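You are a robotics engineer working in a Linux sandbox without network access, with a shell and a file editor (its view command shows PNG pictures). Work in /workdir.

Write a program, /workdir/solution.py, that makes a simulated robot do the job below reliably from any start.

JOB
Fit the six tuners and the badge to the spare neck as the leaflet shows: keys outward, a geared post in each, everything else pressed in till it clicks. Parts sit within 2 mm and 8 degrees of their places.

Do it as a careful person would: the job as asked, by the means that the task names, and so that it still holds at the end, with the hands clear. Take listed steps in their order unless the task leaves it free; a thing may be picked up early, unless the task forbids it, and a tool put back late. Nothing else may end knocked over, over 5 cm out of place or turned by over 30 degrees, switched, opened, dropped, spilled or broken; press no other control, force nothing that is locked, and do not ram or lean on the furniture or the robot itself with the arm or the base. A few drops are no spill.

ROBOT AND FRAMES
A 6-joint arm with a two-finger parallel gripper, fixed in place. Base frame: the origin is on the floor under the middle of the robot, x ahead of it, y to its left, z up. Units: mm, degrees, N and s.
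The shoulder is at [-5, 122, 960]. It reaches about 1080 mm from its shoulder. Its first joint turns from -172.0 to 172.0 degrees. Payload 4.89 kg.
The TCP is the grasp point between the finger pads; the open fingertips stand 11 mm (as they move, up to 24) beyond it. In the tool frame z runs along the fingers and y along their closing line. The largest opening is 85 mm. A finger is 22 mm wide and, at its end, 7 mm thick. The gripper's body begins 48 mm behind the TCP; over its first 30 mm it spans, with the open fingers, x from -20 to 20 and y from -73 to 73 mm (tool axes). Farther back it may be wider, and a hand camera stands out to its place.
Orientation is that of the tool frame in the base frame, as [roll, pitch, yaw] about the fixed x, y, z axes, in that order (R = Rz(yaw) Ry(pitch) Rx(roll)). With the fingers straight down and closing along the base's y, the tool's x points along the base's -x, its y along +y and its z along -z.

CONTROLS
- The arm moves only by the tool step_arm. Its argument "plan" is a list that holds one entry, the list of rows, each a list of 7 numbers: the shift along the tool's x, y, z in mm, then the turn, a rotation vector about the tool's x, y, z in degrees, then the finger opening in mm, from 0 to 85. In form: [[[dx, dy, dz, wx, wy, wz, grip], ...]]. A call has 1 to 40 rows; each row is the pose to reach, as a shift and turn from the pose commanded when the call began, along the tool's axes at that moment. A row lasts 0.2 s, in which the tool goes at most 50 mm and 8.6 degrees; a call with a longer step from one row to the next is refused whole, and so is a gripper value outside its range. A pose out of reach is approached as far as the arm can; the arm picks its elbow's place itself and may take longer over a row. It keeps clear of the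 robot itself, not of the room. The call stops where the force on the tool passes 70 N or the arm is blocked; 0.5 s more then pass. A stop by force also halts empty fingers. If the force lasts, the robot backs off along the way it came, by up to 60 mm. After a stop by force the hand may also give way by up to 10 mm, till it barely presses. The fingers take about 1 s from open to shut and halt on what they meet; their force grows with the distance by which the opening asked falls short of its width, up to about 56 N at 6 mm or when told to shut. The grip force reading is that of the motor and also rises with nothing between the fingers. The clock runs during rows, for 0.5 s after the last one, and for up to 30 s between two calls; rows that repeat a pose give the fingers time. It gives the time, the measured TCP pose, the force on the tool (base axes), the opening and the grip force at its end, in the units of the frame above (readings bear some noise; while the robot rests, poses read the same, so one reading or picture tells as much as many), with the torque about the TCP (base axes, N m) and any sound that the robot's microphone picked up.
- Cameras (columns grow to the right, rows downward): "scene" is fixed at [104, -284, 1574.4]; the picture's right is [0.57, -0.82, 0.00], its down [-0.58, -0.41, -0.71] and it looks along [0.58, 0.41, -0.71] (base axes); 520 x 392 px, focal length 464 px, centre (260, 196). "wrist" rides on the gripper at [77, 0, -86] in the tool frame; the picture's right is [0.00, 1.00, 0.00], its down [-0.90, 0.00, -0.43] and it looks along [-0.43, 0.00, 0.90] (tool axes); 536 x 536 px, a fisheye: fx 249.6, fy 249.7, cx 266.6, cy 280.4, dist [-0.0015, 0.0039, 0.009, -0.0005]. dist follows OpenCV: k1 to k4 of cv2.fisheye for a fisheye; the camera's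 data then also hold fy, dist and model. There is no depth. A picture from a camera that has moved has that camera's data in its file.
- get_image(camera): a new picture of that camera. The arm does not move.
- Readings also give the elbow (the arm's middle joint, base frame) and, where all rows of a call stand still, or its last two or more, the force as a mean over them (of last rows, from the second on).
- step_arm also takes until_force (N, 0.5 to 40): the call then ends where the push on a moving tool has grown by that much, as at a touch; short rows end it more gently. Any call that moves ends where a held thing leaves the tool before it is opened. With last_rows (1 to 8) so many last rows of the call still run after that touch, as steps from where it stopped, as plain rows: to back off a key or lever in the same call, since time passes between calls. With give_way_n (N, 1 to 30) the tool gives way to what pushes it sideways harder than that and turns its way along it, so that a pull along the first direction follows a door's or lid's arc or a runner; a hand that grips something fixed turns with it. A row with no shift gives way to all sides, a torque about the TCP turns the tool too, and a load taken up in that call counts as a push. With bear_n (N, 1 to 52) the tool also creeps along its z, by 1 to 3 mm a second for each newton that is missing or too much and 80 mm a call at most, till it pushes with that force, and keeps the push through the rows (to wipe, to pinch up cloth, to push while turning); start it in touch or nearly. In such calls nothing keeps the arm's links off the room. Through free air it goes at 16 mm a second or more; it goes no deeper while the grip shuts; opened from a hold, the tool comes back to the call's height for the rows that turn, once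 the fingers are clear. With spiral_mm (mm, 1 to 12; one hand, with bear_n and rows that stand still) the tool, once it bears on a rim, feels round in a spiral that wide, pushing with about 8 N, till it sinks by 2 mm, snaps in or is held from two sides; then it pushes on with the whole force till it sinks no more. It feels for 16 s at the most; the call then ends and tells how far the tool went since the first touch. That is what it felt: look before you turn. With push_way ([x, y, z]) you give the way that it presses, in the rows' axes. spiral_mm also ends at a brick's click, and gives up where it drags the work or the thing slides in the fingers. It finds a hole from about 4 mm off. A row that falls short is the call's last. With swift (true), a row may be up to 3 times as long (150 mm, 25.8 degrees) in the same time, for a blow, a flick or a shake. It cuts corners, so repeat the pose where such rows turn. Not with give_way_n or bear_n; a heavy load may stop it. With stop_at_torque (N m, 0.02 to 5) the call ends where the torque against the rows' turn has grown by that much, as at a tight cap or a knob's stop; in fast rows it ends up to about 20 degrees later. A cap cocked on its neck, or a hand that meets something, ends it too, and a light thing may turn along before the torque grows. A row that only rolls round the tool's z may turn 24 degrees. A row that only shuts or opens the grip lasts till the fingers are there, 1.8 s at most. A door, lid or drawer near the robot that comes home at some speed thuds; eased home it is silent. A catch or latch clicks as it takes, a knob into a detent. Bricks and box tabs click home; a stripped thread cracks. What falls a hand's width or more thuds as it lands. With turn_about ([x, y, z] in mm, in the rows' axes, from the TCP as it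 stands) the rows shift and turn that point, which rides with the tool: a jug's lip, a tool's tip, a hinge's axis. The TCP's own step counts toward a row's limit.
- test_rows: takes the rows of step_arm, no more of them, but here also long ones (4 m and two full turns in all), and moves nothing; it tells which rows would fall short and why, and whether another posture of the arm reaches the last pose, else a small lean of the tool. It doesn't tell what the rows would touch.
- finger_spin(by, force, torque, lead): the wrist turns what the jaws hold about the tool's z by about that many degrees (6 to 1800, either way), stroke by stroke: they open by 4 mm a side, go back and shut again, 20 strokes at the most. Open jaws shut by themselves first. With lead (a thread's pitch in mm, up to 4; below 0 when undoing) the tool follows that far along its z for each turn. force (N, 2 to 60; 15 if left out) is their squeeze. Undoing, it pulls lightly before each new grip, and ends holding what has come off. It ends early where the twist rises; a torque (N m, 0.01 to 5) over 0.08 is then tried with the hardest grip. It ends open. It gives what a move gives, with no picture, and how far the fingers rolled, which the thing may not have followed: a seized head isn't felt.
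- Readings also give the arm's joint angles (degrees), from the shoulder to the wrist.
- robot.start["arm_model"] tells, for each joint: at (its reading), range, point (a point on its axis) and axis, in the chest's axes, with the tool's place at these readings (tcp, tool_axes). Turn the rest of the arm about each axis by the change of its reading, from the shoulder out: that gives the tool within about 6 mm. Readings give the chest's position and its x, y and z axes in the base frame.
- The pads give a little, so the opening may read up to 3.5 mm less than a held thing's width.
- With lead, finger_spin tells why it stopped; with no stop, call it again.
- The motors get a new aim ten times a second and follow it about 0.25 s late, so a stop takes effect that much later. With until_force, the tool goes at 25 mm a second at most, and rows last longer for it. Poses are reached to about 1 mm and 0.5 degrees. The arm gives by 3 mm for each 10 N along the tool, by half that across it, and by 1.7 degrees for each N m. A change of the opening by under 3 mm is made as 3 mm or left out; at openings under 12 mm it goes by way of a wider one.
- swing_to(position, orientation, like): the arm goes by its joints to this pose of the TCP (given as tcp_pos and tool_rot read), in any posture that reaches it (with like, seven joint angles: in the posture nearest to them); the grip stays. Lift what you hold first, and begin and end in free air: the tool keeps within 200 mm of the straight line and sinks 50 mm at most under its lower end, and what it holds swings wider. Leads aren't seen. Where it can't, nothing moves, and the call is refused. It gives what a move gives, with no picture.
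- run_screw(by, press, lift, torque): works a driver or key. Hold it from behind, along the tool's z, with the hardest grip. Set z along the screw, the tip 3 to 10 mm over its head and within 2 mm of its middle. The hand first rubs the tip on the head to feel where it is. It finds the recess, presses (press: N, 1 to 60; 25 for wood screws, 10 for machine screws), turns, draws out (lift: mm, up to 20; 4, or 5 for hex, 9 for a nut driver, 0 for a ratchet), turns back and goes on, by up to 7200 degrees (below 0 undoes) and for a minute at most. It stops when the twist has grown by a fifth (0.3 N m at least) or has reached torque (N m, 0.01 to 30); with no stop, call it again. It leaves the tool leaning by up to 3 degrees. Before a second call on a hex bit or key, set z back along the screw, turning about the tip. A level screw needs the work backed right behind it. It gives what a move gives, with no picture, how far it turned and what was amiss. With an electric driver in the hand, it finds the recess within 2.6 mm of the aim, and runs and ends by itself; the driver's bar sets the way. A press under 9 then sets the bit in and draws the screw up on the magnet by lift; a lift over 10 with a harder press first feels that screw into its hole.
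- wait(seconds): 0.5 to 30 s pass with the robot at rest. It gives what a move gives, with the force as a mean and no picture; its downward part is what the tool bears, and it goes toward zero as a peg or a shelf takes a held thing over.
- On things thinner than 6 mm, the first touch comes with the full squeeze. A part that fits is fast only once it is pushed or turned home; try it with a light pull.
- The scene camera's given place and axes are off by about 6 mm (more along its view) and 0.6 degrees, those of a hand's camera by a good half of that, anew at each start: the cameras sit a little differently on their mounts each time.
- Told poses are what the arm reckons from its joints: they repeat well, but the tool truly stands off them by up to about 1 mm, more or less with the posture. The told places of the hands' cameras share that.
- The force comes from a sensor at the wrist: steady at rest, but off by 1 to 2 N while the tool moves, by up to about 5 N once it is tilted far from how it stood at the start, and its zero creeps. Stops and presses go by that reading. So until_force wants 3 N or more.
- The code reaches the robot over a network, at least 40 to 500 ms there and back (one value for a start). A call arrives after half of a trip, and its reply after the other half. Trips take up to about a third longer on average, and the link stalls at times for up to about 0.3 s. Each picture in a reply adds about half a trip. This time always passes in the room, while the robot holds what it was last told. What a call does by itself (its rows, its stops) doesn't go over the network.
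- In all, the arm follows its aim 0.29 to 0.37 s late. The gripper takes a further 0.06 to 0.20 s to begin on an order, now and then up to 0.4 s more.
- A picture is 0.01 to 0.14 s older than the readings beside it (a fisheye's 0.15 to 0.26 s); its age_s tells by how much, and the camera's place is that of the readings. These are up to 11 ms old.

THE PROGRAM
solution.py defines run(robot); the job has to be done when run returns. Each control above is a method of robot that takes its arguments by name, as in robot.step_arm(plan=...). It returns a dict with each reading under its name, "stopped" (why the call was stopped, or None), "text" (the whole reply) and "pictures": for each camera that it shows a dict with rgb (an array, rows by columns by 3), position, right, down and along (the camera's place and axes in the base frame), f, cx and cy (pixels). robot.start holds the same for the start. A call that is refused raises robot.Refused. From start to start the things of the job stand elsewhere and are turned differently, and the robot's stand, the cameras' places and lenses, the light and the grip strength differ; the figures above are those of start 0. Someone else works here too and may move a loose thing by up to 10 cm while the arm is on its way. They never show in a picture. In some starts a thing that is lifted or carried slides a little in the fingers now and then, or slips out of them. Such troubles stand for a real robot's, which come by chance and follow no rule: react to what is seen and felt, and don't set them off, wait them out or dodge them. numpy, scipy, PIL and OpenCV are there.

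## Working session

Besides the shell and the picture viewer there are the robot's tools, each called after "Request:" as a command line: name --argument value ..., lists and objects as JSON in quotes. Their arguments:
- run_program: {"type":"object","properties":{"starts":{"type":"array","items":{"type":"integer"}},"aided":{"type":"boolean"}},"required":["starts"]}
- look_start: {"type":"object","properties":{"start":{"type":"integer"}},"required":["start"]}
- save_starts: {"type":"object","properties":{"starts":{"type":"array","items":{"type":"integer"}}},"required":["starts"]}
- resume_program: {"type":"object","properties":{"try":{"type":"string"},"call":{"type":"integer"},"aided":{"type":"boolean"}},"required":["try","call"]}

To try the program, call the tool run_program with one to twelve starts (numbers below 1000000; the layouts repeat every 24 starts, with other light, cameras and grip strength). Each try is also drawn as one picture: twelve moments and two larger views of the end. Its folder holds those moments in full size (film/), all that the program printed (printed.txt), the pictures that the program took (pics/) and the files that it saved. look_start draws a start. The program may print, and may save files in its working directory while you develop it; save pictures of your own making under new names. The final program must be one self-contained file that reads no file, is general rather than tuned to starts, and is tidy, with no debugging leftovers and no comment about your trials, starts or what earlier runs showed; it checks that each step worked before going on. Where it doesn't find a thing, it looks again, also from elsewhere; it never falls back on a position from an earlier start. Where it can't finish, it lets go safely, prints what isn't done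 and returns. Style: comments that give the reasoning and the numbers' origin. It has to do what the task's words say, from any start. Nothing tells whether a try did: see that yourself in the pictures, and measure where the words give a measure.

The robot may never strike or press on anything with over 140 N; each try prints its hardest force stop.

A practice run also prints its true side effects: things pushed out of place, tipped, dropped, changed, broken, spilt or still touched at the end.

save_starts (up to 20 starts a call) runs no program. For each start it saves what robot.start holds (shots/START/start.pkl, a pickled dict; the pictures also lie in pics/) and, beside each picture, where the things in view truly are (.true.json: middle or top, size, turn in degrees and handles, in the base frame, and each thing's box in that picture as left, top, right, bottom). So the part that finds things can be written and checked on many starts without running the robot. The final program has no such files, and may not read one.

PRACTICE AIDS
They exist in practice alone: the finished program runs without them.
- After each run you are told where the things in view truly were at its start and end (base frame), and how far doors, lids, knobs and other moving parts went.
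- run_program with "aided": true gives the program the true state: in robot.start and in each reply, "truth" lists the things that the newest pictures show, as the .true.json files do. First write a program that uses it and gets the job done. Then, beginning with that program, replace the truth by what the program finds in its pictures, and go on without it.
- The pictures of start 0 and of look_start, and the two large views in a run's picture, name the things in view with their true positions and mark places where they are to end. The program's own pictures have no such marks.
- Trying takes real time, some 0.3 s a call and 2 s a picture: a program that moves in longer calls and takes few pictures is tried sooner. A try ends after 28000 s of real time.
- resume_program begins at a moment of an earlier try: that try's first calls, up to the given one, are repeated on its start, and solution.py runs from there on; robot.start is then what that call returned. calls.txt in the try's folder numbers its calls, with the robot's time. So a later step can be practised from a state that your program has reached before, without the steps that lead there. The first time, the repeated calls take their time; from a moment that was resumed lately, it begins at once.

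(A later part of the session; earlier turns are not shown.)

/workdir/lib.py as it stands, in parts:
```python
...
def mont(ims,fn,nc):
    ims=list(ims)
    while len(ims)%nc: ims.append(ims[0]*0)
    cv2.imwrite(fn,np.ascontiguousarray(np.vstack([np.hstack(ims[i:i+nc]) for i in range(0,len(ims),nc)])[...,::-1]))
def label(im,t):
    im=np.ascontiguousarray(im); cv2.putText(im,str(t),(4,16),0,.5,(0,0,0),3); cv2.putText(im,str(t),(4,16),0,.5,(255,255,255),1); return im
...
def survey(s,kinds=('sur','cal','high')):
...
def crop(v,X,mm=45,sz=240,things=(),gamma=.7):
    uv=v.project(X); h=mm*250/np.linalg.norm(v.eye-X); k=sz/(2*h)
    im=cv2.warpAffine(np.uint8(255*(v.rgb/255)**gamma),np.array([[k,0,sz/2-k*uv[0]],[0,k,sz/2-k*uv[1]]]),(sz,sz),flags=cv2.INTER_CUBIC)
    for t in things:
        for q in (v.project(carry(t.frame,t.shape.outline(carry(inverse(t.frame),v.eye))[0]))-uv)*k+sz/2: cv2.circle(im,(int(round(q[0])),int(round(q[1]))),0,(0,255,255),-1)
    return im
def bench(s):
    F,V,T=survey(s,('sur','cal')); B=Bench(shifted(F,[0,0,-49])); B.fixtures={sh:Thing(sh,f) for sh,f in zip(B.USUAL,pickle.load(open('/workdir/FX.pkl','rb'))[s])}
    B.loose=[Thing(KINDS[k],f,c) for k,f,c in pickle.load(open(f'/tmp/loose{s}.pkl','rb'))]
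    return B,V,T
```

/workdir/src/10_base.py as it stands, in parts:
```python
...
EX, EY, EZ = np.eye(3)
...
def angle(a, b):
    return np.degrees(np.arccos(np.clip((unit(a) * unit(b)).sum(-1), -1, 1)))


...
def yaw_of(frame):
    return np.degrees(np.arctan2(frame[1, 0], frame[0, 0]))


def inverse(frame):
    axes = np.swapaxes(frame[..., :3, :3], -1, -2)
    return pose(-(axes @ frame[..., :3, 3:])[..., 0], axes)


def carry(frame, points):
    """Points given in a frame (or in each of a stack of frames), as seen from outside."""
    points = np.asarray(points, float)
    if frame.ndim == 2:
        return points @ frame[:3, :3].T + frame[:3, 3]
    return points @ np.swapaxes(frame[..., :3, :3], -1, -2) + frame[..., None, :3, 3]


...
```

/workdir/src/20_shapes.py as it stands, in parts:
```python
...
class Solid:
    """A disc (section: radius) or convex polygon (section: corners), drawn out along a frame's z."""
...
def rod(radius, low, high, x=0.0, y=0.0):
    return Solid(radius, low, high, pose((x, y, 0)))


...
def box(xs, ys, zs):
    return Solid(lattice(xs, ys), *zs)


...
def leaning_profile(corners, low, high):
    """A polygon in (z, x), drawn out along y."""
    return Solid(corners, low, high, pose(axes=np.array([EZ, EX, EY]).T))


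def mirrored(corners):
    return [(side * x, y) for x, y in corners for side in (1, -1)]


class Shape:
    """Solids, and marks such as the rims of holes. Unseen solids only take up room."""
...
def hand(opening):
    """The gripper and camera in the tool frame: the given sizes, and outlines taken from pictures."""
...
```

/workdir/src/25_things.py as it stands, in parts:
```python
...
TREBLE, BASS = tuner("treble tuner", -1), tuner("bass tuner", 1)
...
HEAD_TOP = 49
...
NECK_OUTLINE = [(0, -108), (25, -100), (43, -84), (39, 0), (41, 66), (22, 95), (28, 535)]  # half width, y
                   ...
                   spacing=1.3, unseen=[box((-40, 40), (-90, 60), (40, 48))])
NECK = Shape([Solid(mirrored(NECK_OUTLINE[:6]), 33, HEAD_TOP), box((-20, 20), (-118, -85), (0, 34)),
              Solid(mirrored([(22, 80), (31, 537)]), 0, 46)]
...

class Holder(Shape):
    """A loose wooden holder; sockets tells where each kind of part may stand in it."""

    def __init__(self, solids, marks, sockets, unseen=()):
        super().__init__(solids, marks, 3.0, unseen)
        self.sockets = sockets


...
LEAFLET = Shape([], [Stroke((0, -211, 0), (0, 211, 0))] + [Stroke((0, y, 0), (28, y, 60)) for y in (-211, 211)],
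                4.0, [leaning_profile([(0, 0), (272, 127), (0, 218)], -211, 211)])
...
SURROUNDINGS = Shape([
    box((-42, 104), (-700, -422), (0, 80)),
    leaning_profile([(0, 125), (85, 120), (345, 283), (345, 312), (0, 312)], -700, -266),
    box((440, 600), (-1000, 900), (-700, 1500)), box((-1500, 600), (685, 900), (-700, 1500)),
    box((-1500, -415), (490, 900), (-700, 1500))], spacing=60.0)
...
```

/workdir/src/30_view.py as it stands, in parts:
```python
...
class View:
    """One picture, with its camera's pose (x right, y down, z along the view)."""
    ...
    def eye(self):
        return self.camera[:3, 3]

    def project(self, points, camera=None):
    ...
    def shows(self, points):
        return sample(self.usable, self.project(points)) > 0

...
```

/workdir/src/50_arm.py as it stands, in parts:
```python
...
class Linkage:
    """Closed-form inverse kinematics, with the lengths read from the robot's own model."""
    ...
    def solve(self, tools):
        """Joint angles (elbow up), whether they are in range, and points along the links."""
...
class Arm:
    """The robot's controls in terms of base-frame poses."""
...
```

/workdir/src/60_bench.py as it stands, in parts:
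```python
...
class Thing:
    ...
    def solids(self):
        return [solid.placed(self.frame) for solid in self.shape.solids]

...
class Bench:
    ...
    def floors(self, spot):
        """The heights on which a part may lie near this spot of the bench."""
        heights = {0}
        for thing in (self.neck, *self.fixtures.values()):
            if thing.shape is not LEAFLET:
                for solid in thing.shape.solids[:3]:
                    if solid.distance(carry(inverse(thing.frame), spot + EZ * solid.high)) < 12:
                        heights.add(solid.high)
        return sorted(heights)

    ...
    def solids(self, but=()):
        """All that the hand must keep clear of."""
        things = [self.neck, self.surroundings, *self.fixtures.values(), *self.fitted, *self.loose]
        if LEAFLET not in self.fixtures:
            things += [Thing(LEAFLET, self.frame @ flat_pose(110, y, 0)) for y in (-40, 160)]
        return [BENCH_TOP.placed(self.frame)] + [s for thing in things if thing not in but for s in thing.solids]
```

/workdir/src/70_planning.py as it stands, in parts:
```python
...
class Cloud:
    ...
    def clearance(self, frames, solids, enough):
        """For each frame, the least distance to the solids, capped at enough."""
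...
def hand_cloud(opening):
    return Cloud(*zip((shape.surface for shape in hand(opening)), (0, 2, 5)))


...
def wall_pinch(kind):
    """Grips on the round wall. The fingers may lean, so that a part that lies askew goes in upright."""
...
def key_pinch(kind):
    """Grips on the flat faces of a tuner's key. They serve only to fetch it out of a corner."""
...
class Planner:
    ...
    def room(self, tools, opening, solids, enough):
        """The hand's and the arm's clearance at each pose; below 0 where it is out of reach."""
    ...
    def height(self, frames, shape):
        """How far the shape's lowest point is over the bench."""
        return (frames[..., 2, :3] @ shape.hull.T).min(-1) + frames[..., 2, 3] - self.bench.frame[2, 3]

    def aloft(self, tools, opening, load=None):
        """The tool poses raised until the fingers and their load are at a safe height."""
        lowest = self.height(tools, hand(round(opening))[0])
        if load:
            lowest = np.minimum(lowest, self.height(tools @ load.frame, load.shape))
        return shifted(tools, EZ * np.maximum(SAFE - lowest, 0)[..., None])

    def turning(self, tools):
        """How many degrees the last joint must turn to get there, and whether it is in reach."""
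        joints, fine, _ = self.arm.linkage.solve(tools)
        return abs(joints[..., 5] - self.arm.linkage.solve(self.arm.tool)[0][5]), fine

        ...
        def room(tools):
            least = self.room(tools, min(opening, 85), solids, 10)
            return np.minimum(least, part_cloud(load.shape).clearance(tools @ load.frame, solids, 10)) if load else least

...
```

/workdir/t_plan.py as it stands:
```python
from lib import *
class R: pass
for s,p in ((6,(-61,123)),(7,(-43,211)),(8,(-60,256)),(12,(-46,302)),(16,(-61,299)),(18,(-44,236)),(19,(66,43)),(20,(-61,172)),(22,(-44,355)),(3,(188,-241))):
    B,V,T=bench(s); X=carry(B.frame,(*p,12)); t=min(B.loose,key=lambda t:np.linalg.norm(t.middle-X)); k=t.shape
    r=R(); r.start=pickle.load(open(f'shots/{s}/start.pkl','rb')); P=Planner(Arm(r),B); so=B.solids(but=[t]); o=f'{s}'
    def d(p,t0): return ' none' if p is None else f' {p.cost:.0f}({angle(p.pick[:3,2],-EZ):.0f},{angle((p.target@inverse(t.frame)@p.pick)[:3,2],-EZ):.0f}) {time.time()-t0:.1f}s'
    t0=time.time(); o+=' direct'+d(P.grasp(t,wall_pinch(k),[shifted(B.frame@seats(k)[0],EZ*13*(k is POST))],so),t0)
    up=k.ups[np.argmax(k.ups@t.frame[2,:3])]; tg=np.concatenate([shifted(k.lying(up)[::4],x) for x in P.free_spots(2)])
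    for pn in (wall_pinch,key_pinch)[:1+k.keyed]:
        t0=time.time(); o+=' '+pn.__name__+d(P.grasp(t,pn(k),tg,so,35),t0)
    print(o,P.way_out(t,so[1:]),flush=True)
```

View /workdir/v/a.png

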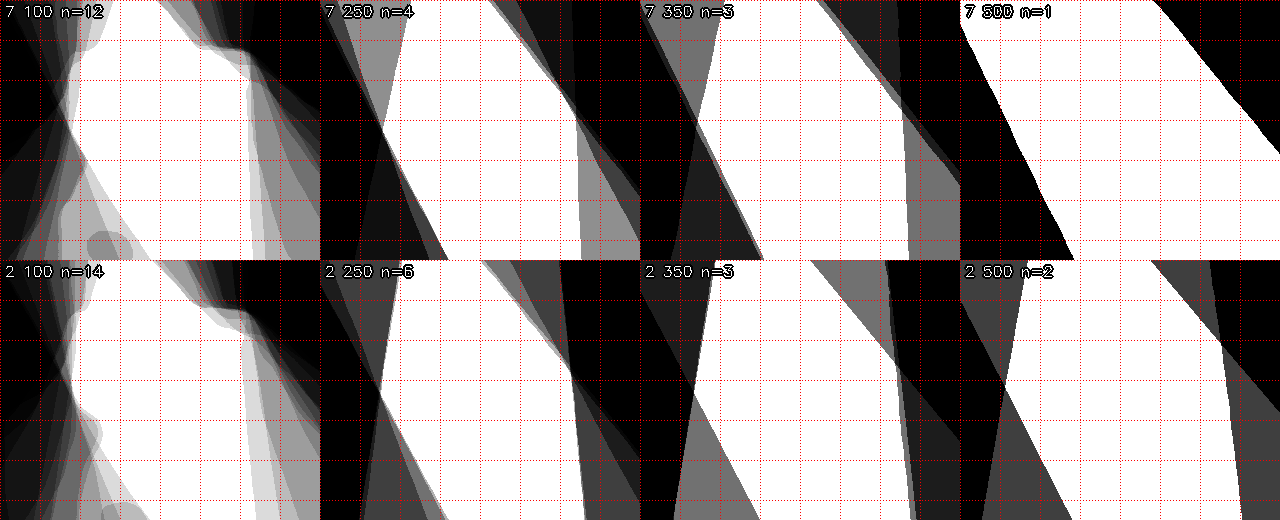

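```bash
cd /workdir; export OMP_NUM_THREADS=1 OPENBLAS_NUM_THREADS=1; python - <<'E'
import re
s=open('src/25_things.py').read()
a=s.index('NECK = Shape('); b=s.index('class Holder')
s=s[:a]+'''# The head on its prop, the heel, the half-round back, and the two clamps that hold it off the bench.
NECK = Shape([Solid(mirrored(NECK_OUTLINE[:6]), 33, HEAD_TOP), box((-20, 20), (-118, -85), (0, 34)),
              box((-29, 29), (440, 537), (18, 49))]
             + [leaning_profile([(z, x * half) for x, z in mirrored([(1, 18), (1, 32), (0.8, 41), (0.45, 47)])], *ys)
                for half, ys in ((24, (80, 210)), (25.5, (210, 330)), (27, (330, 440)))]
             + [solid for y in (150, 420) for solid in
                (box((-45, 45), (y - 18, y + 18), (0, 20)), box((-44, 44), (y - 10, y + 10), (45, 53)),
                 rod(4.5, 0, 56, -36, y), rod(4.5, 0, 56, 36, y))], spacing=4.0)


'''+s[b:]
open('src/25_things.py','w').write(s)
s=open('src/60_bench.py').read().replace('thing.shape.solids[:3]','thing.shape.solids[:2]'); open('src/60_bench.py','w').write(s)
E
cat > t_a.py <<'E'
from lib import *
ims=[]
for s,y in ((2,420),(2,150),(2,-100)):
  B,V,T=bench(s); X=carry(B.frame,(0,y,25))
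  for u in (-240,-110,20):
    v=min(V,key=lambda v:np.linalg.norm(carry(inverse(B.frame),v.eye)-(u,y-(30 if y>0 else 60),210))+1000*(not v.shows(X[None])[0]))
    ims.append(label(crop(v,X,85,400,[B.neck],.6),y))
mont(ims,'v/a.png',3)
E
python t_a.py
```

```text
(no output)
```

View /workdir/v/a.png

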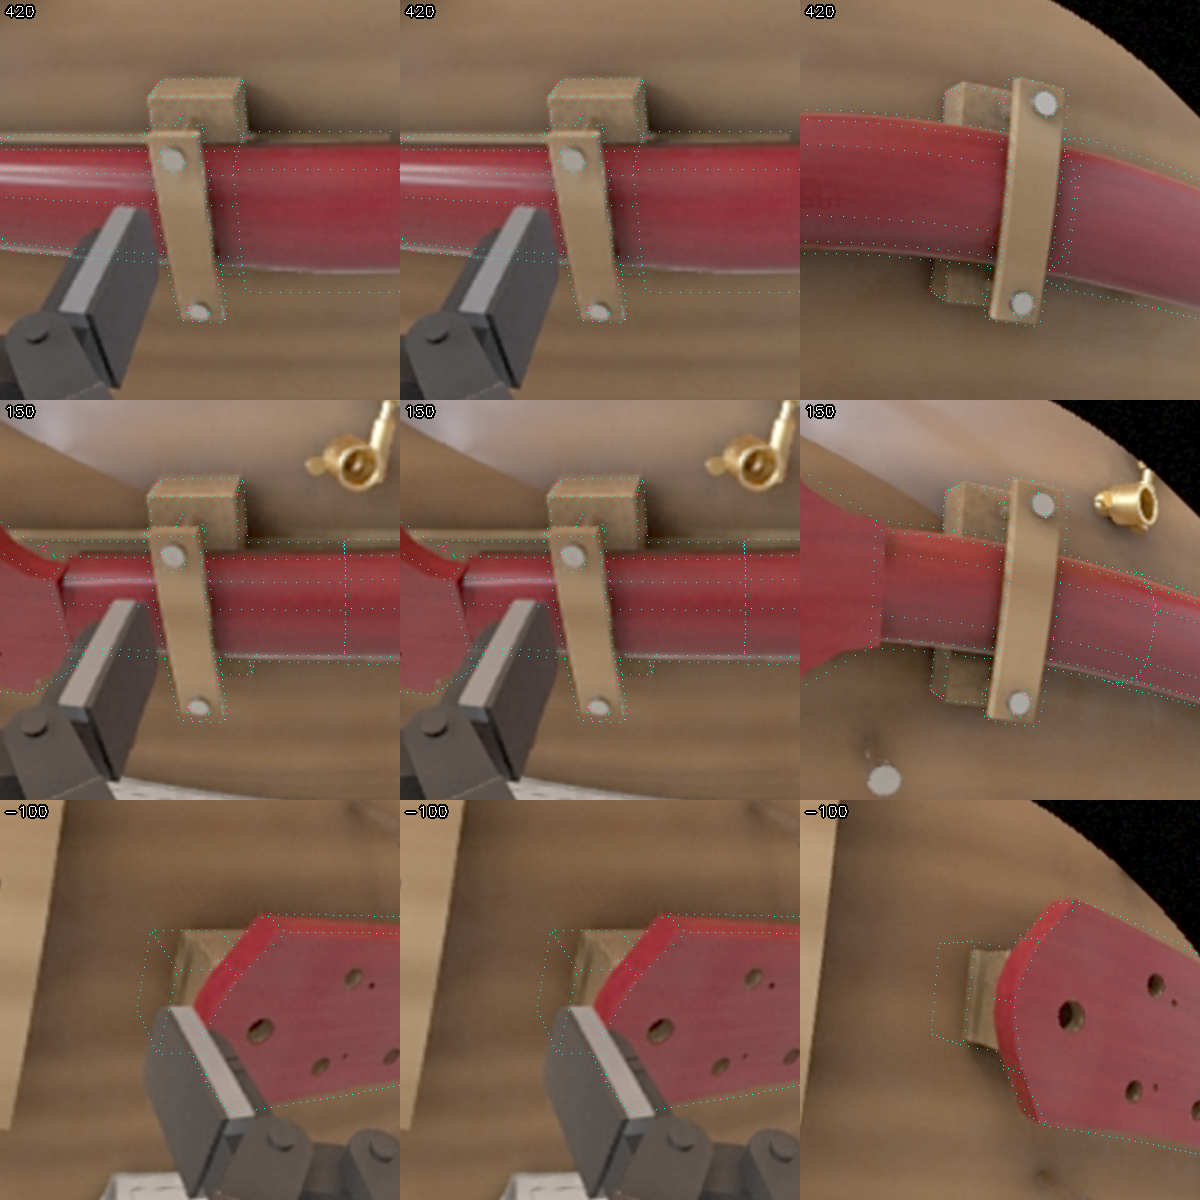

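```bash
cd /workdir; export OMP_NUM_THREADS=1 OPENBLAS_NUM_THREADS=1; python - <<'E'
s=open('src/25_things.py').read()
s=s.replace('''# The head on its prop, the heel, the half-round back, and''','''# The head on its prop, the half-round back, and''')
s=s.replace('''box((-20, 20), (-118, -85), (0, 34)),
              box((-29, 29), (440, 537), (18, 49))]''','''box((-20, 20), (-105, -70), (0, 34))]''')
s=s.replace('((24, (80, 210)), (25.5, (210, 330)), (27, (330, 440)))','((24, (80, 210)), (25.5, (210, 330)), (27, (330, 440)), (29, (440, 537)))')
open('src/25_things.py','w').write(s)
E
cat > t_a.py <<'E'
from lib import *
for k in (TREBLE,BASS):
    p=key_pinch(k); print(len(p.tools),p.costs)
class R: pass
s,p=7,(-43,211)
B,V,T=bench(s); X=carry(B.frame,(*p,12)); t=min(B.loose,key=lambda t:np.linalg.norm(t.middle-X)); k=t.shape
r=R(); r.start=pickle.load(open(f'shots/{s}/start.pkl','rb')); P=Planner(Arm(r),B); so=B.solids(but=[t])
pn=key_pinch(k); picks=t.frame@pn.tools
print(angle(picks[:,:3,2],-EZ)); print(P.height(picks,hand(15)[0])); print(P.room(picks,15,so,7))
print(carry(inverse(B.frame),carry(t.frame,np.c_[k.solids[4].corners,np.full(6,5)])))
E
python t_a.py; python t_plan.py
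```

```text
120 [8.1 7.2 6.6 6.1 8.1 7.2 6.6 6.1 8.1 7.2 6.6 6.1 8.1 7.2 6.6 6.1 8.1 7.2 6.6 6.1 8.1 7.2 6.6 6.1 8.1 7.2 6.6 6.1 8.1 7.2 6.6 6.1 8.1 7.2 6.6 6.1 8.1 7.2 6.6 6.1 8.1 7.2
 6.6 6.1 8.1 7.2 6.6 6.1 8.1 7.2 6.6 6.1 8.1 7.2 6.6 6.1 8.1 7.2 6.6 6.1 8.1 7.2 6.6 6.1 8.1 7.2 6.6 6.1 8.1 7.2 6.6 6.1 8.1 7.2 6.6 6.1 8.1 7.2 6.6 6.1 8.1 7.2 6.6 6.1
 8.1 7.2 6.6 6.1 8.1 7.2 6.6 6.1 8.1 7.2 6.6 6.1 8.1 7.2 6.6 6.1 8.1 7.2 6.6 6.1 8.1 7.2 6.6 6.1 8.1 7.2 6.6 6.1 8.1 7.2 6.6 6.1 8.1 7.2 6.6 6.1]
120 [8.1 7.2 6.6 6.1 8.1 7.2 6.6 6.1 8.1 7.2 6.6 6.1 8.1 7.2 6.6 6.1 8.1 7.2 6.6 6.1 8.1 7.2 6.6 6.1 8.1 7.2 6.6 6.1 8.1 7.2 6.6 6.1 8.1 7.2 6.6 6.1 8.1 7.2 6.6 6.1 8.1 7.2
 6.6 6.1 8.1 7.2 6.6 6.1 8.1 7.2 6.6 6.1 8.1 7.2 6.6 6.1 8.1 7.2 6.6 6.1 8.1 7.2 6.6 6.1 8.1 7.2 6.6 6.1 8.1 7.2 6.6 6.1 8.1 7.2 6.6 6.1 8.1 7.2 6.6 6.1 8.1 7.2 6.6 6.1
 8.1 7.2 6.6 6.1 8.1 7.2 6.6 6.1 8.1 7.2 6.6 6.1 8.1 7.2 6.6 6.1 8.1 7.2 6.6 6.1 8.1 7.2 6.6 6.1 8.1 7.2 6.6 6.1 8.1 7.2 6.6 6.1 8.1 7.2 6.6 6.1]
[138.3 138.3 138.3 138.3 136.2 136.2 136.2 136.2 130.4 130.4 130.4 130.4 122.  122.  122.  122.  112.1 112.1 112.1 112.1 101.3 101.3 101.3 101.3  90.2  90.2  90.2  90.2
  79.1  79.1  79.1  79.1  68.3  68.3  68.3  68.3  58.3  58.3  58.3  58.3  49.9  49.9  49.9  49.9  44.   44.   44.   44.   41.7  41.7  41.7  41.7  43.8  43.8  43.8  43.8
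  49.6  49.6  49.6  49.6 138.3 138.3 138.3 138.3 136.2 136.2 136.2 136.2 130.4 130.4 130.4 130.4 122.  122.  122.  122.  112.1 112.1 112.1 112.1 101.3 101.3 101.3 101.3
  90.2  90.2  90.2  90.2  79.1  79.1  79.1  79.1  68.3  68.3  68.3  68.3  58.3  58.3  58.3  58.3  49.9  49.9  49.9  49.9  44.   44.   44.   44.   41.7  41.7  41.7  41.7
  43.8  43.8  43.8  43.8  49.6  49.6  49.6  49.6]
[-34.9 -33.4 -31.2 -28.2 -35.3 -33.8 -31.7 -28.8 -33.5 -32.2 -30.3 -27.7 -29.7 -28.7 -27.1 -25.  -24.2 -23.4 -22.3 -20.8 -17.2 -16.8 -16.2 -15.4  -9.3  -9.3  -9.3  -9.3
  -5.4  -5.8  -6.4  -7.1  -3.9  -4.6  -5.7  -7.2  -2.   -3.   -4.6  -6.7   0.2  -1.1  -3.   -5.6   2.5   1.   -1.1  -4.    4.7   3.2   1.   -2.    2.5   1.1  -1.1  -3.9
   0.3  -1.   -3.   -5.6 -34.9 -33.4 -31.2 -28.2 -35.3 -33.8 -31.7 -28.8 -33.5 -32.2 -30.3 -27.7 -29.7 -28.7 -27.1 -25.  -24.2 -23.4 -22.3 -20.8 -17.2 -16.8 -16.2 -15.4
  -9.3  -9.3  -9.3  -9.3  -5.4  -5.8  -6.4  -7.1  -3.9  -4.6  -5.7  -7.2  -2.   -3.   -4.6  -6.7   0.2  -1.1  -3.   -5.6   2.5   1.   -1.1  -4.    4.7   3.2   1.   -2.
   2.5   1.1  -1.1  -3.9   0.3  -1.   -3.   -5.6]
[-9.  -9.  -9.  -9.  -9.  -9.  -9.  -9.  -9.  -9.  -9.  -9.  -9.  -9.  -9.  -9.  -9.  -9.  -9.  -9.  -9.  -9.  -9.  -9.  -9.  -9.  -9.  -9.  -9.  -9.  -9.  -9.  -9.
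 -9.  -9.  -9.  -9.  -9.  -9.  -9.  -6.5 -7.8 -3.  -5.6 -0.9 -2.1 -2.4 -4.  -4.5 -6.1 -7.8 -3.4 -6.4 -7.2 -7.  -3.9 -6.5 -7.8 -9.5 -5.6 -9.  -9.  -9.  -9.  -9.  -9.
 -9.  -9.  -9.  -9.  -9.  -9.  -9.  -9.  -9.  -9.  -9.  -9.  -9.  -9.  -9.  -9.  -9.  -9.  -9.  -9.  -9.  -9.  -9.  -9.  -9.  -9.  -9.  -9.  -9.  -9.  -4.2 -3.  -4.6
 -6.7 -6.5 -7.8 -3.  -5.6 -0.9 -2.1 -2.4 -4.  -4.5 -6.1 -7.8 -3.4 -6.4 -7.2 -7.  -3.9 -6.5 -7.8 -9.5 -5.6]
[[-29.1 230.    3.5]
 [-32.1 238.8   8.2]
 [-41.3 236.6  18.1]
 [-43.6 226.5  19.1]
 [-38.7 220.   12.6]
 [-33.5 221.3   7. ]]
6 direct none wall_pinch none key_pinch none [-4.  -6.9  0. ]
7 direct none wall_pinch none key_pinch none [0. 0. 0.]
8 direct 18(48,0) 0.3s wall_pinch 19(48,47) 0.5s key_pinch none [0. 0. 0.]
12 direct none wall_pinch 15(23,24) 0.4s key_pinch none [4.  6.9 0. ]
16 direct 18(1,50) 2.8s wall_pinch 5(15,15) 4.4s key_pinch none [0. 0. 0.]
18 direct none wall_pinch 10(15,15) 0.7s key_pinch none [0. 0. 0.]
19 direct 13(22,30) 0.3s wall_pinch 5(18,15) 3.8s key_pinch none [0. 0. 0.]
20 direct none wall_pinch 9(17,15) 0.4s key_pinch none [0. 0. 0.]
22 direct none wall_pinch none key_pinch none [-8.  0.  0.]
3 direct none wall_pinch none [0. 0. 0.]
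```

```bash
cd /workdir; export OMP_NUM_THREADS=1 OPENBLAS_NUM_THREADS=1; cat > t_a.py <<'E'
from lib import *
class R: pass
for s,p in ((6,(-61,123)),(7,(-43,211)),(22,(-44,355)),(3,(188,-241))):
    B,V,T=bench(s); X=carry(B.frame,(*p,12)); t=min(B.loose,key=lambda t:np.linalg.norm(t.middle-X)); k=t.shape
    r=R(); r.start=pickle.load(open(f'shots/{s}/start.pkl','rb')); P=Planner(Arm(r),B); so=B.solids(but=[t])
    pn=wall_pinch(k); picks=(t.frame@(SPINS[:1] if k.keyed else SPINS)@pn.tools[:,None]).reshape(-1,4,4)
    ok=(angle(picks[:,:3,2],-EZ)<70)&(P.height(picks,hand(pn.width+5)[0])>0); picks=picks[ok]
    fine=P.arm.linkage.solve(picks)[1]
    print(s,len(pn.tools),ok.sum(),fine.sum(),'cup',carry(inverse(B.frame),carry(t.frame,(0,0,7))),'axis',B.frame[:3,:3].T@t.frame[:3,2]*10,'key',B.frame[:3,:3].T@t.frame[:3,1]*10)
    for gape in (9,5):
        room=P.room(picks,pn.width+gape,so,7); o=np.argsort(-room)[:4]
        for i in o:
            lim=[hand_cloud(pn.width+gape).clearance(picks[i:i+1],[x],7)[0] for x in so]
            print('  ',gape,'%.1f'%room[i],B.frame[:3,:3].T@picks[i,:3,2]*10,B.frame[:3,:3].T@picks[i,:3,1]*10,[(j,round(float(l),1)) for j,l in enumerate(lim) if l<3],'aloft',P.turning(P.aloft(picks[i:i+1],pn.width))[1])
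E
python t_a.py
```

```text
6 1788 1228 1092 cup [-44.3 120.2  15.6] axis [1.7 6.3 7.6] key [-9.8  1.8  0.7]
   9 -0.2 [ 1.3 -2.7 -9.5] [-8.1  5.3 -2.6] [(3, -0.2)] aloft [ True]
   9 -0.2 [ 1.3 -2.7 -9.5] [ 8.1 -5.3  2.6] [(3, -0.2)] aloft [ True]
   9 -0.9 [-0.4 -5.5 -8.3] [-6.3  6.6 -4.1] [(8, -0.9)] aloft [ True]
   9 -1.1 [ 0.3 -4.  -9.2] [ 8.1 -5.3  2.6] [(3, -1.1), (8, 1.0)] aloft [ True]
   5 0.9 [ 1.3 -2.7 -9.5] [-8.1  5.3 -2.6] [(3, 0.9)] aloft [ True]
   5 0.9 [ 1.3 -2.7 -9.5] [ 8.1 -5.3  2.6] [(3, 0.9)] aloft [ True]
   5 0.1 [ 0.3 -4.  -9.2] [ 8.1 -5.3  2.6] [(3, 0.1), (8, 0.3)] aloft [ True]
   5 0.1 [ 0.3 -4.  -9.2] [-8.1  5.3 -2.6] [(3, 0.1), (8, 0.3)] aloft [ True]
7 1788 1140 714 cup [-41.5 193.5  14.6] axis [ 7.4 -1.   6.7] key [-0.3  9.8  1.9]
   9 -0.8 [ 6.6 -1.  -7.5] [-1.4 -9.9  0. ] [(3, 1.0), (4, -0.8), (7, 2.6)] aloft [ True]
   9 -1.2 [ 5.3  1.8 -8.3] [ 0.3 -9.8 -1.9] [(7, -1.2), (8, 0.8)] aloft [ True]
   9 -1.2 [ 5.3  1.8 -8.3] [-0.3  9.8  1.9] [(7, -1.2), (8, 0.8)] aloft [ True]
   9 -1.2 [ 6.7  1.6 -7.2] [ 0.3 -9.8 -1.9] [(7, -1.2), (8, 2.4)] aloft [ True]
   5 0.1 [ 6.6 -1.  -7.5] [-1.4 -9.9  0. ] [(3, 0.9), (4, 0.1)] aloft [ True]
   5 -0.2 [ 6.7  1.6 -7.2] [ 0.3 -9.8 -1.9] [(0, 1.9), (7, -0.2)] aloft [ True]
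   5 -0.3 [ 5.3  1.8 -8.3] [-0.3  9.8  1.9] [(0, 1.9), (7, -0.3)] aloft [ True]
   5 -0.3 [ 5.3  1.8 -8.3] [ 0.3 -9.8 -1.9] [(0, 1.9), (7, -0.3)] aloft [ True]
22 1788 1190 348 cup [-36.3 339.3  15.6] axis [7.3 1.9 6.6] key [-3.8  9.1  1.6]
   9 -0.2 [ 5.7  3.6 -7.4] [ 3.8 -9.1 -1.6] [(0, 2.7), (4, -0.2), (5, 1.7)] aloft [ True]
   9 -0.2 [ 5.7  3.6 -7.4] [ 3.8 -9.1 -1.6] [(0, 0.1), (4, -0.2), (5, 1.6)] aloft [ True]
   9 -0.6 [ 6.9  3.9 -6.1] [ 3.8 -9.1 -1.6] [(0, 0.7), (4, -0.6), (5, 1.5), (20, 1.9)] aloft [ True]
   9 -0.6 [ 4.3  3.2 -8.4] [ 3.8 -9.1 -1.6] [(4, -0.6), (5, 1.5)] aloft [ True]
   5 0.1 [ 5.7  3.6 -7.4] [ 3.8 -9.1 -1.6] [(0, 0.2), (4, 0.1), (5, 0.1)] aloft [ True]
   5 -0.3 [ 4.3  3.2 -8.4] [ 3.8 -9.1 -1.6] [(0, 2.4), (4, -0.3), (5, -0.2)] aloft [ True]
   5 -0.3 [ 4.3  3.2 -8.4] [-3.8  9.1  1.6] [(0, 2.4), (4, -0.3), (5, -0.2)] aloft [ True]
   5 -0.3 [ 5.7  3.6 -7.4] [ 3.8 -9.1 -1.6] [(0, 1.3), (4, -0.3), (5, 0.1)] aloft [ True]
3 708 6648 2157 cup [ 187.4 -240.8   43. ] axis [-0.2  0.3 10. ] key [-0.  10.  -0.3]
   9 -1.2 [ 6.8 -4.  -6.2] [-5.  -8.7  0.1] [(16, -0.4), (24, -1.2)] aloft [ True]
   9 -1.8 [ 6.8 -4.  -6.2] [-5.  -8.7  0.1] [(16, -1.0), (24, -1.8)] aloft [ True]
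   9 -1.8 [ 6.8 -4.  -6.2] [-5.  -8.7  0.1] [(16, -1.6), (24, -1.8)] aloft [ True]
   9 -2.3 [ 6.8 -4.  -6.2] [-5.  -8.7  0.1] [(16, -1.7), (24, -2.3)] aloft [ True]
   5 -0.8 [ 6.8 -4.  -6.2] [-5.  -8.7  0.1] [(16, 0.3), (24, -0.8)] aloft [ True]
   5 -0.9 [ 6.8 -4.  -6.2] [-5.  -8.7  0.1] [(16, -0.7), (24, -0.9)] aloft [ True]
   5 -1.9 [ 6.8 -4.  -6.2] [-5.  -8.7  0.1] [(16, -1.9), (24, -1.6)] aloft [ True]
   5 -2.0 [ 6.8 -4.  -6.2] [-5.  -8.7  0.1] [(16, -0.5), (24, -2.0)] aloft [ True]
```

```bash
cd /workdir; export OMP_NUM_THREADS=1 OPENBLAS_NUM_THREADS=1; cat > t_a.py <<'E'
from lib import *
ims=[]
s=3
B,V,T=bench(s); F,V,T=survey(s); X=carry(B.frame,(188,-241,40))
S=Thing(Shape(SURROUNDINGS.solids[:2],spacing=8),B.frame)
st=pickle.load(open(f'shots/{s}/start.pkl','rb'))
vs=[v for v in V if v.shows(X[None])[0]]; vs.sort(key=lambda v:np.linalg.norm(v.eye-X))
for v in vs[:5]+[View(st['pictures']['scene'])]:
    ims.append(label(crop(v,X+60*EZ,260 if v.dist is not None else 500,500,[S,B.fixtures[LEAFLET]],.7),carry(inverse(B.frame),v.eye)))
mont(ims,'v/a.png',3)
print(carry(inverse(B.frame),B.fixtures[LEAFLET].frame[:3,3]),yaw_of(inverse(B.frame)@B.fixtures[LEAFLET].frame), carry(inverse(B.frame),Linkage(st).base))
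E
python t_a.py
```

```text
[144.1  50.1   0.1] -3.9752606637896997 [-754.4 -152.8  220.4]
```

View /workdir/v/a.png

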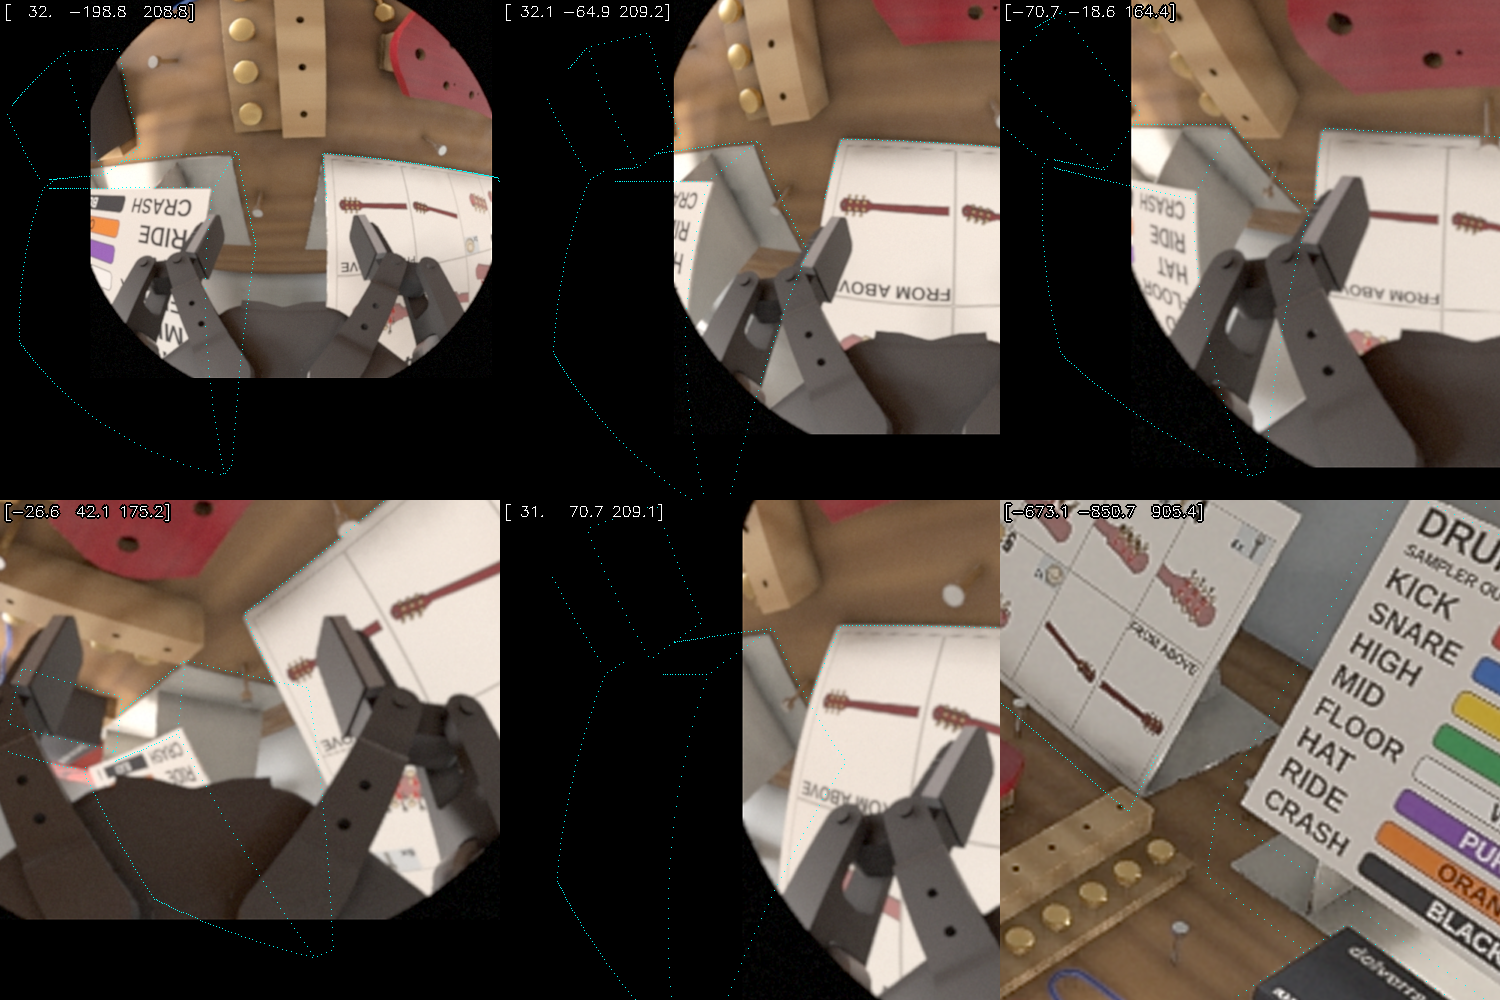

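```bash
cd /workdir; export OMP_NUM_THREADS=1 OPENBLAS_NUM_THREADS=1; python - <<'E'
s=open('src/25_things.py').read()
s=s.replace('''    box((-42, 104), (-700, -422), (0, 80)),
    leaning_profile([(0, 125), (85, 120), (345, 283), (345, 312), (0, 312)], -700, -266),
''','''    box((-42, 104), (-700, -422), (0, 80)), box((125, 312), (-700, -268), (0, 4)),
    leaning_profile([(0, 125), (85, 120), (345, 283), (345, 312), (0, 312)], -700, -287),
''')
open('src/25_things.py','w').write(s)
E
cat > t_a.py <<'E'
from lib import *
ims=[]
for s in (3,1,10,14):
  B,V,T=bench(s); F,V,T=survey(s); X=carry(B.frame,(140,-280,70))
  S=Thing(Shape(SURROUNDINGS.solids[:3],spacing=5),B.frame)
  vs=[v for v in V if v.shows(X[None])[0]]; vs.sort(key=lambda v:np.linalg.norm(v.eye-X))
  hi=[v for v in V if v.eye[2]>1000]
  for v in vs[:1]+[min(vs,key=lambda v:np.linalg.norm(carry(inverse(B.frame),v.eye)-(-110,-330,210))),min(vs,key=lambda v:np.linalg.norm(carry(inverse(B.frame),v.eye)-(-240,-195,210)))]+hi:
    ims.append(label(crop(v,X+30*EZ,150,350,[S,B.fixtures[LEAFLET]],.7),carry(inverse(B.frame),v.eye)))
mont(ims,'v/a.png',4)
E
python t_a.py; python t_plan.py | tail -1
```

```text
3 direct none wall_pinch none [0. 0. 0.]
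```

View /workdir/v/a.png

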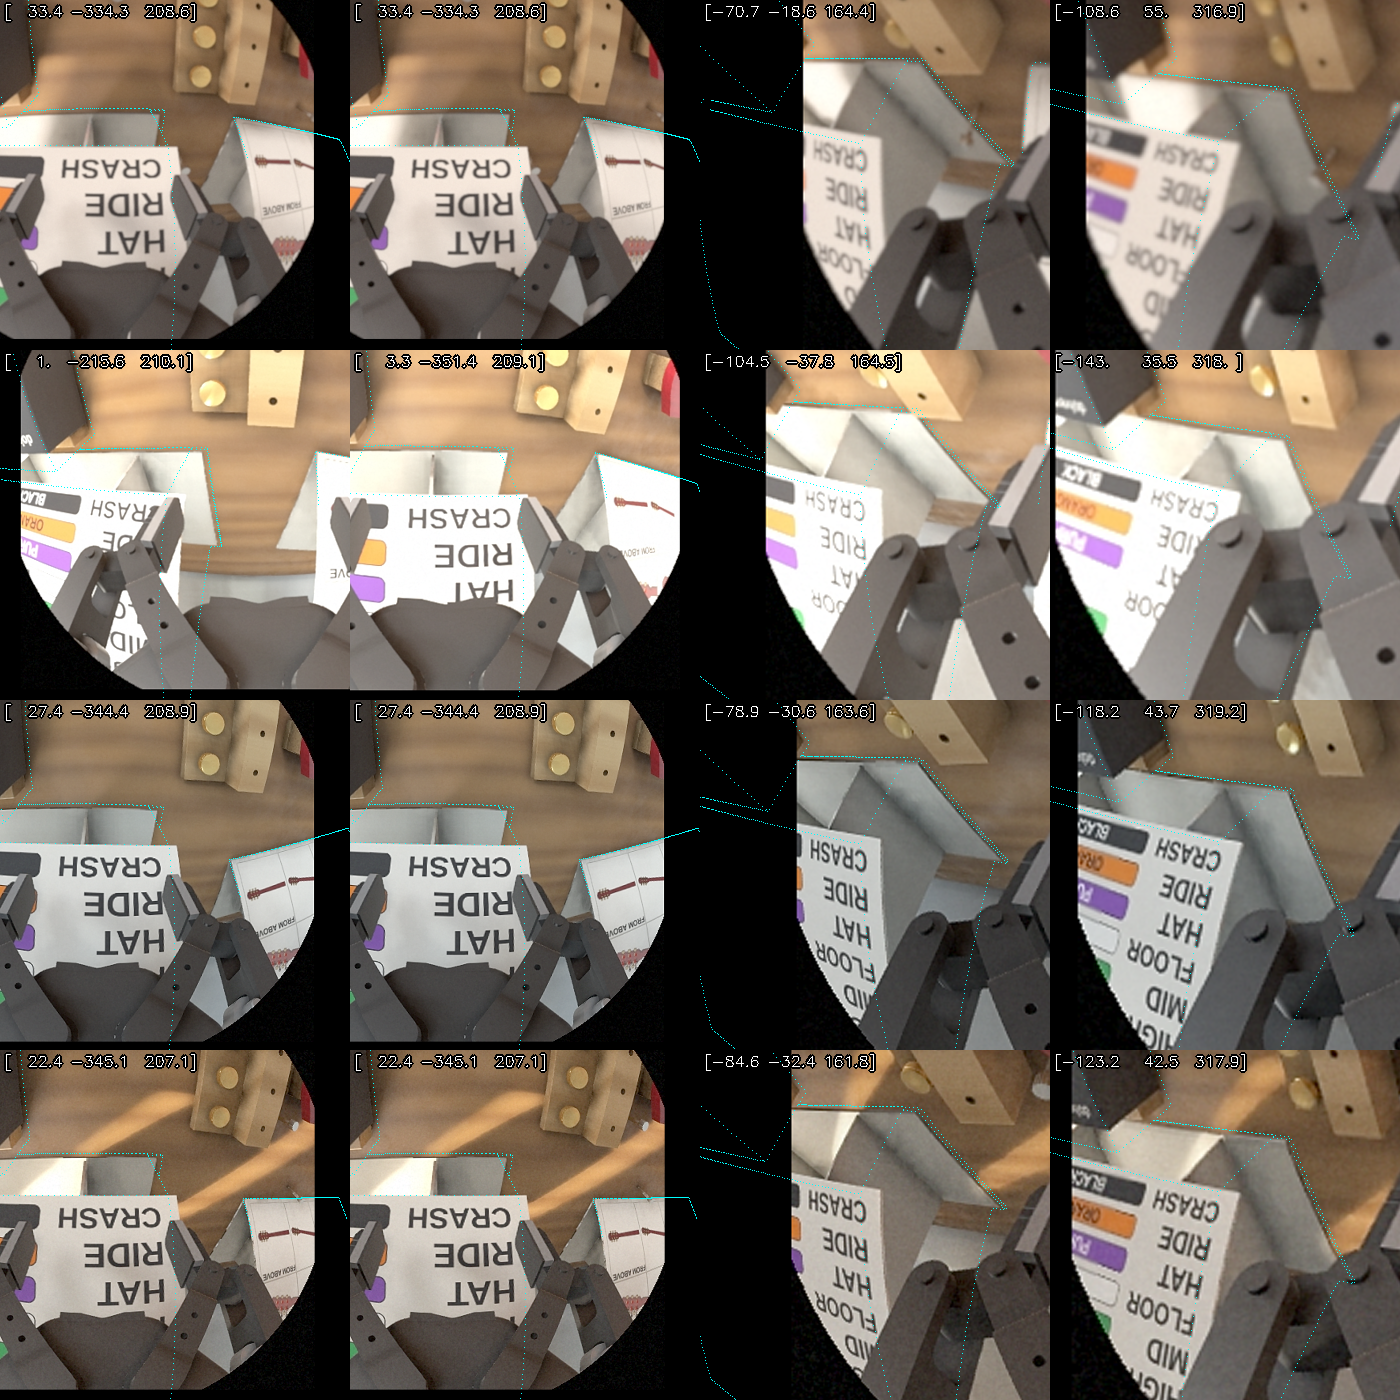

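```bash
cd /workdir; export OMP_NUM_THREADS=1 OPENBLAS_NUM_THREADS=1; cat > t_a.py <<'E'
from lib import *
from scipy.optimize import least_squares
for s,P in ((1,[(186,144),(179,144),(183,138),(191,140)]),(10,[(178,147),(178,147),(181,137),(190,139)]),(3,[(178,147),(178,147),(181,138),(187,142)])):
  B,V,T=bench(s); F,V,T=survey(s); X=carry(B.frame,(140,-280,70))
  vs=[v for v in V if v.shows(X[None])[0]]; vs.sort(key=lambda v:np.linalg.norm(v.eye-X))
  hi=[v for v in V if v.eye[2]>1000]
  vs=vs[:1]+[min(vs,key=lambda v:np.linalg.norm(carry(inverse(B.frame),v.eye)-(-110,-330,210))),min(vs,key=lambda v:np.linalg.norm(carry(inverse(B.frame),v.eye)-(-240,-195,210)))]+hi
  X=X+30*EZ
  px=[v.project(X)+(np.array(p)-175)/(350/(2*150*250/np.linalg.norm(v.eye-X))) for v,p in zip(vs,P)]
  r=least_squares(lambda x:np.concatenate([v.project(carry(B.frame,x))-p for v,p in zip(vs,px)]),[130,-280,80]); print(r.x,r.fun)
ims=[]
for s in (3,1,10,14,0,5):
  B,V,T=bench(s); st=pickle.load(open(f'shots/{s}/start.pkl','rb'))
  S=Thing(Shape(SURROUNDINGS.solids[:3],spacing=5),B.frame); L=Thing(Shape(LEAFLET.solids,spacing=5),B.fixtures[LEAFLET].frame)
  ims.append(crop(View(st['pictures']['scene']),carry(B.frame,(190,-230,160)),600,500,[S,L]))
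mont(ims,'v/a.png',3)
E
python t_a.py
```

```text
[ 127.1 -273.    75. ] [ 0.7 -0.2 -0.6 -0.8 -0.7  0.9 -0.1  1.3]
[ 127.8 -273.3   76.1] [-0.3 -1.1 -0.3 -1.1  0.5  2.1  0.4  2.5]
[ 127.1 -273.6   77. ] [-0.2 -0.6 -0.2 -0.6 -0.3  1.6  1.3  1. ]
```

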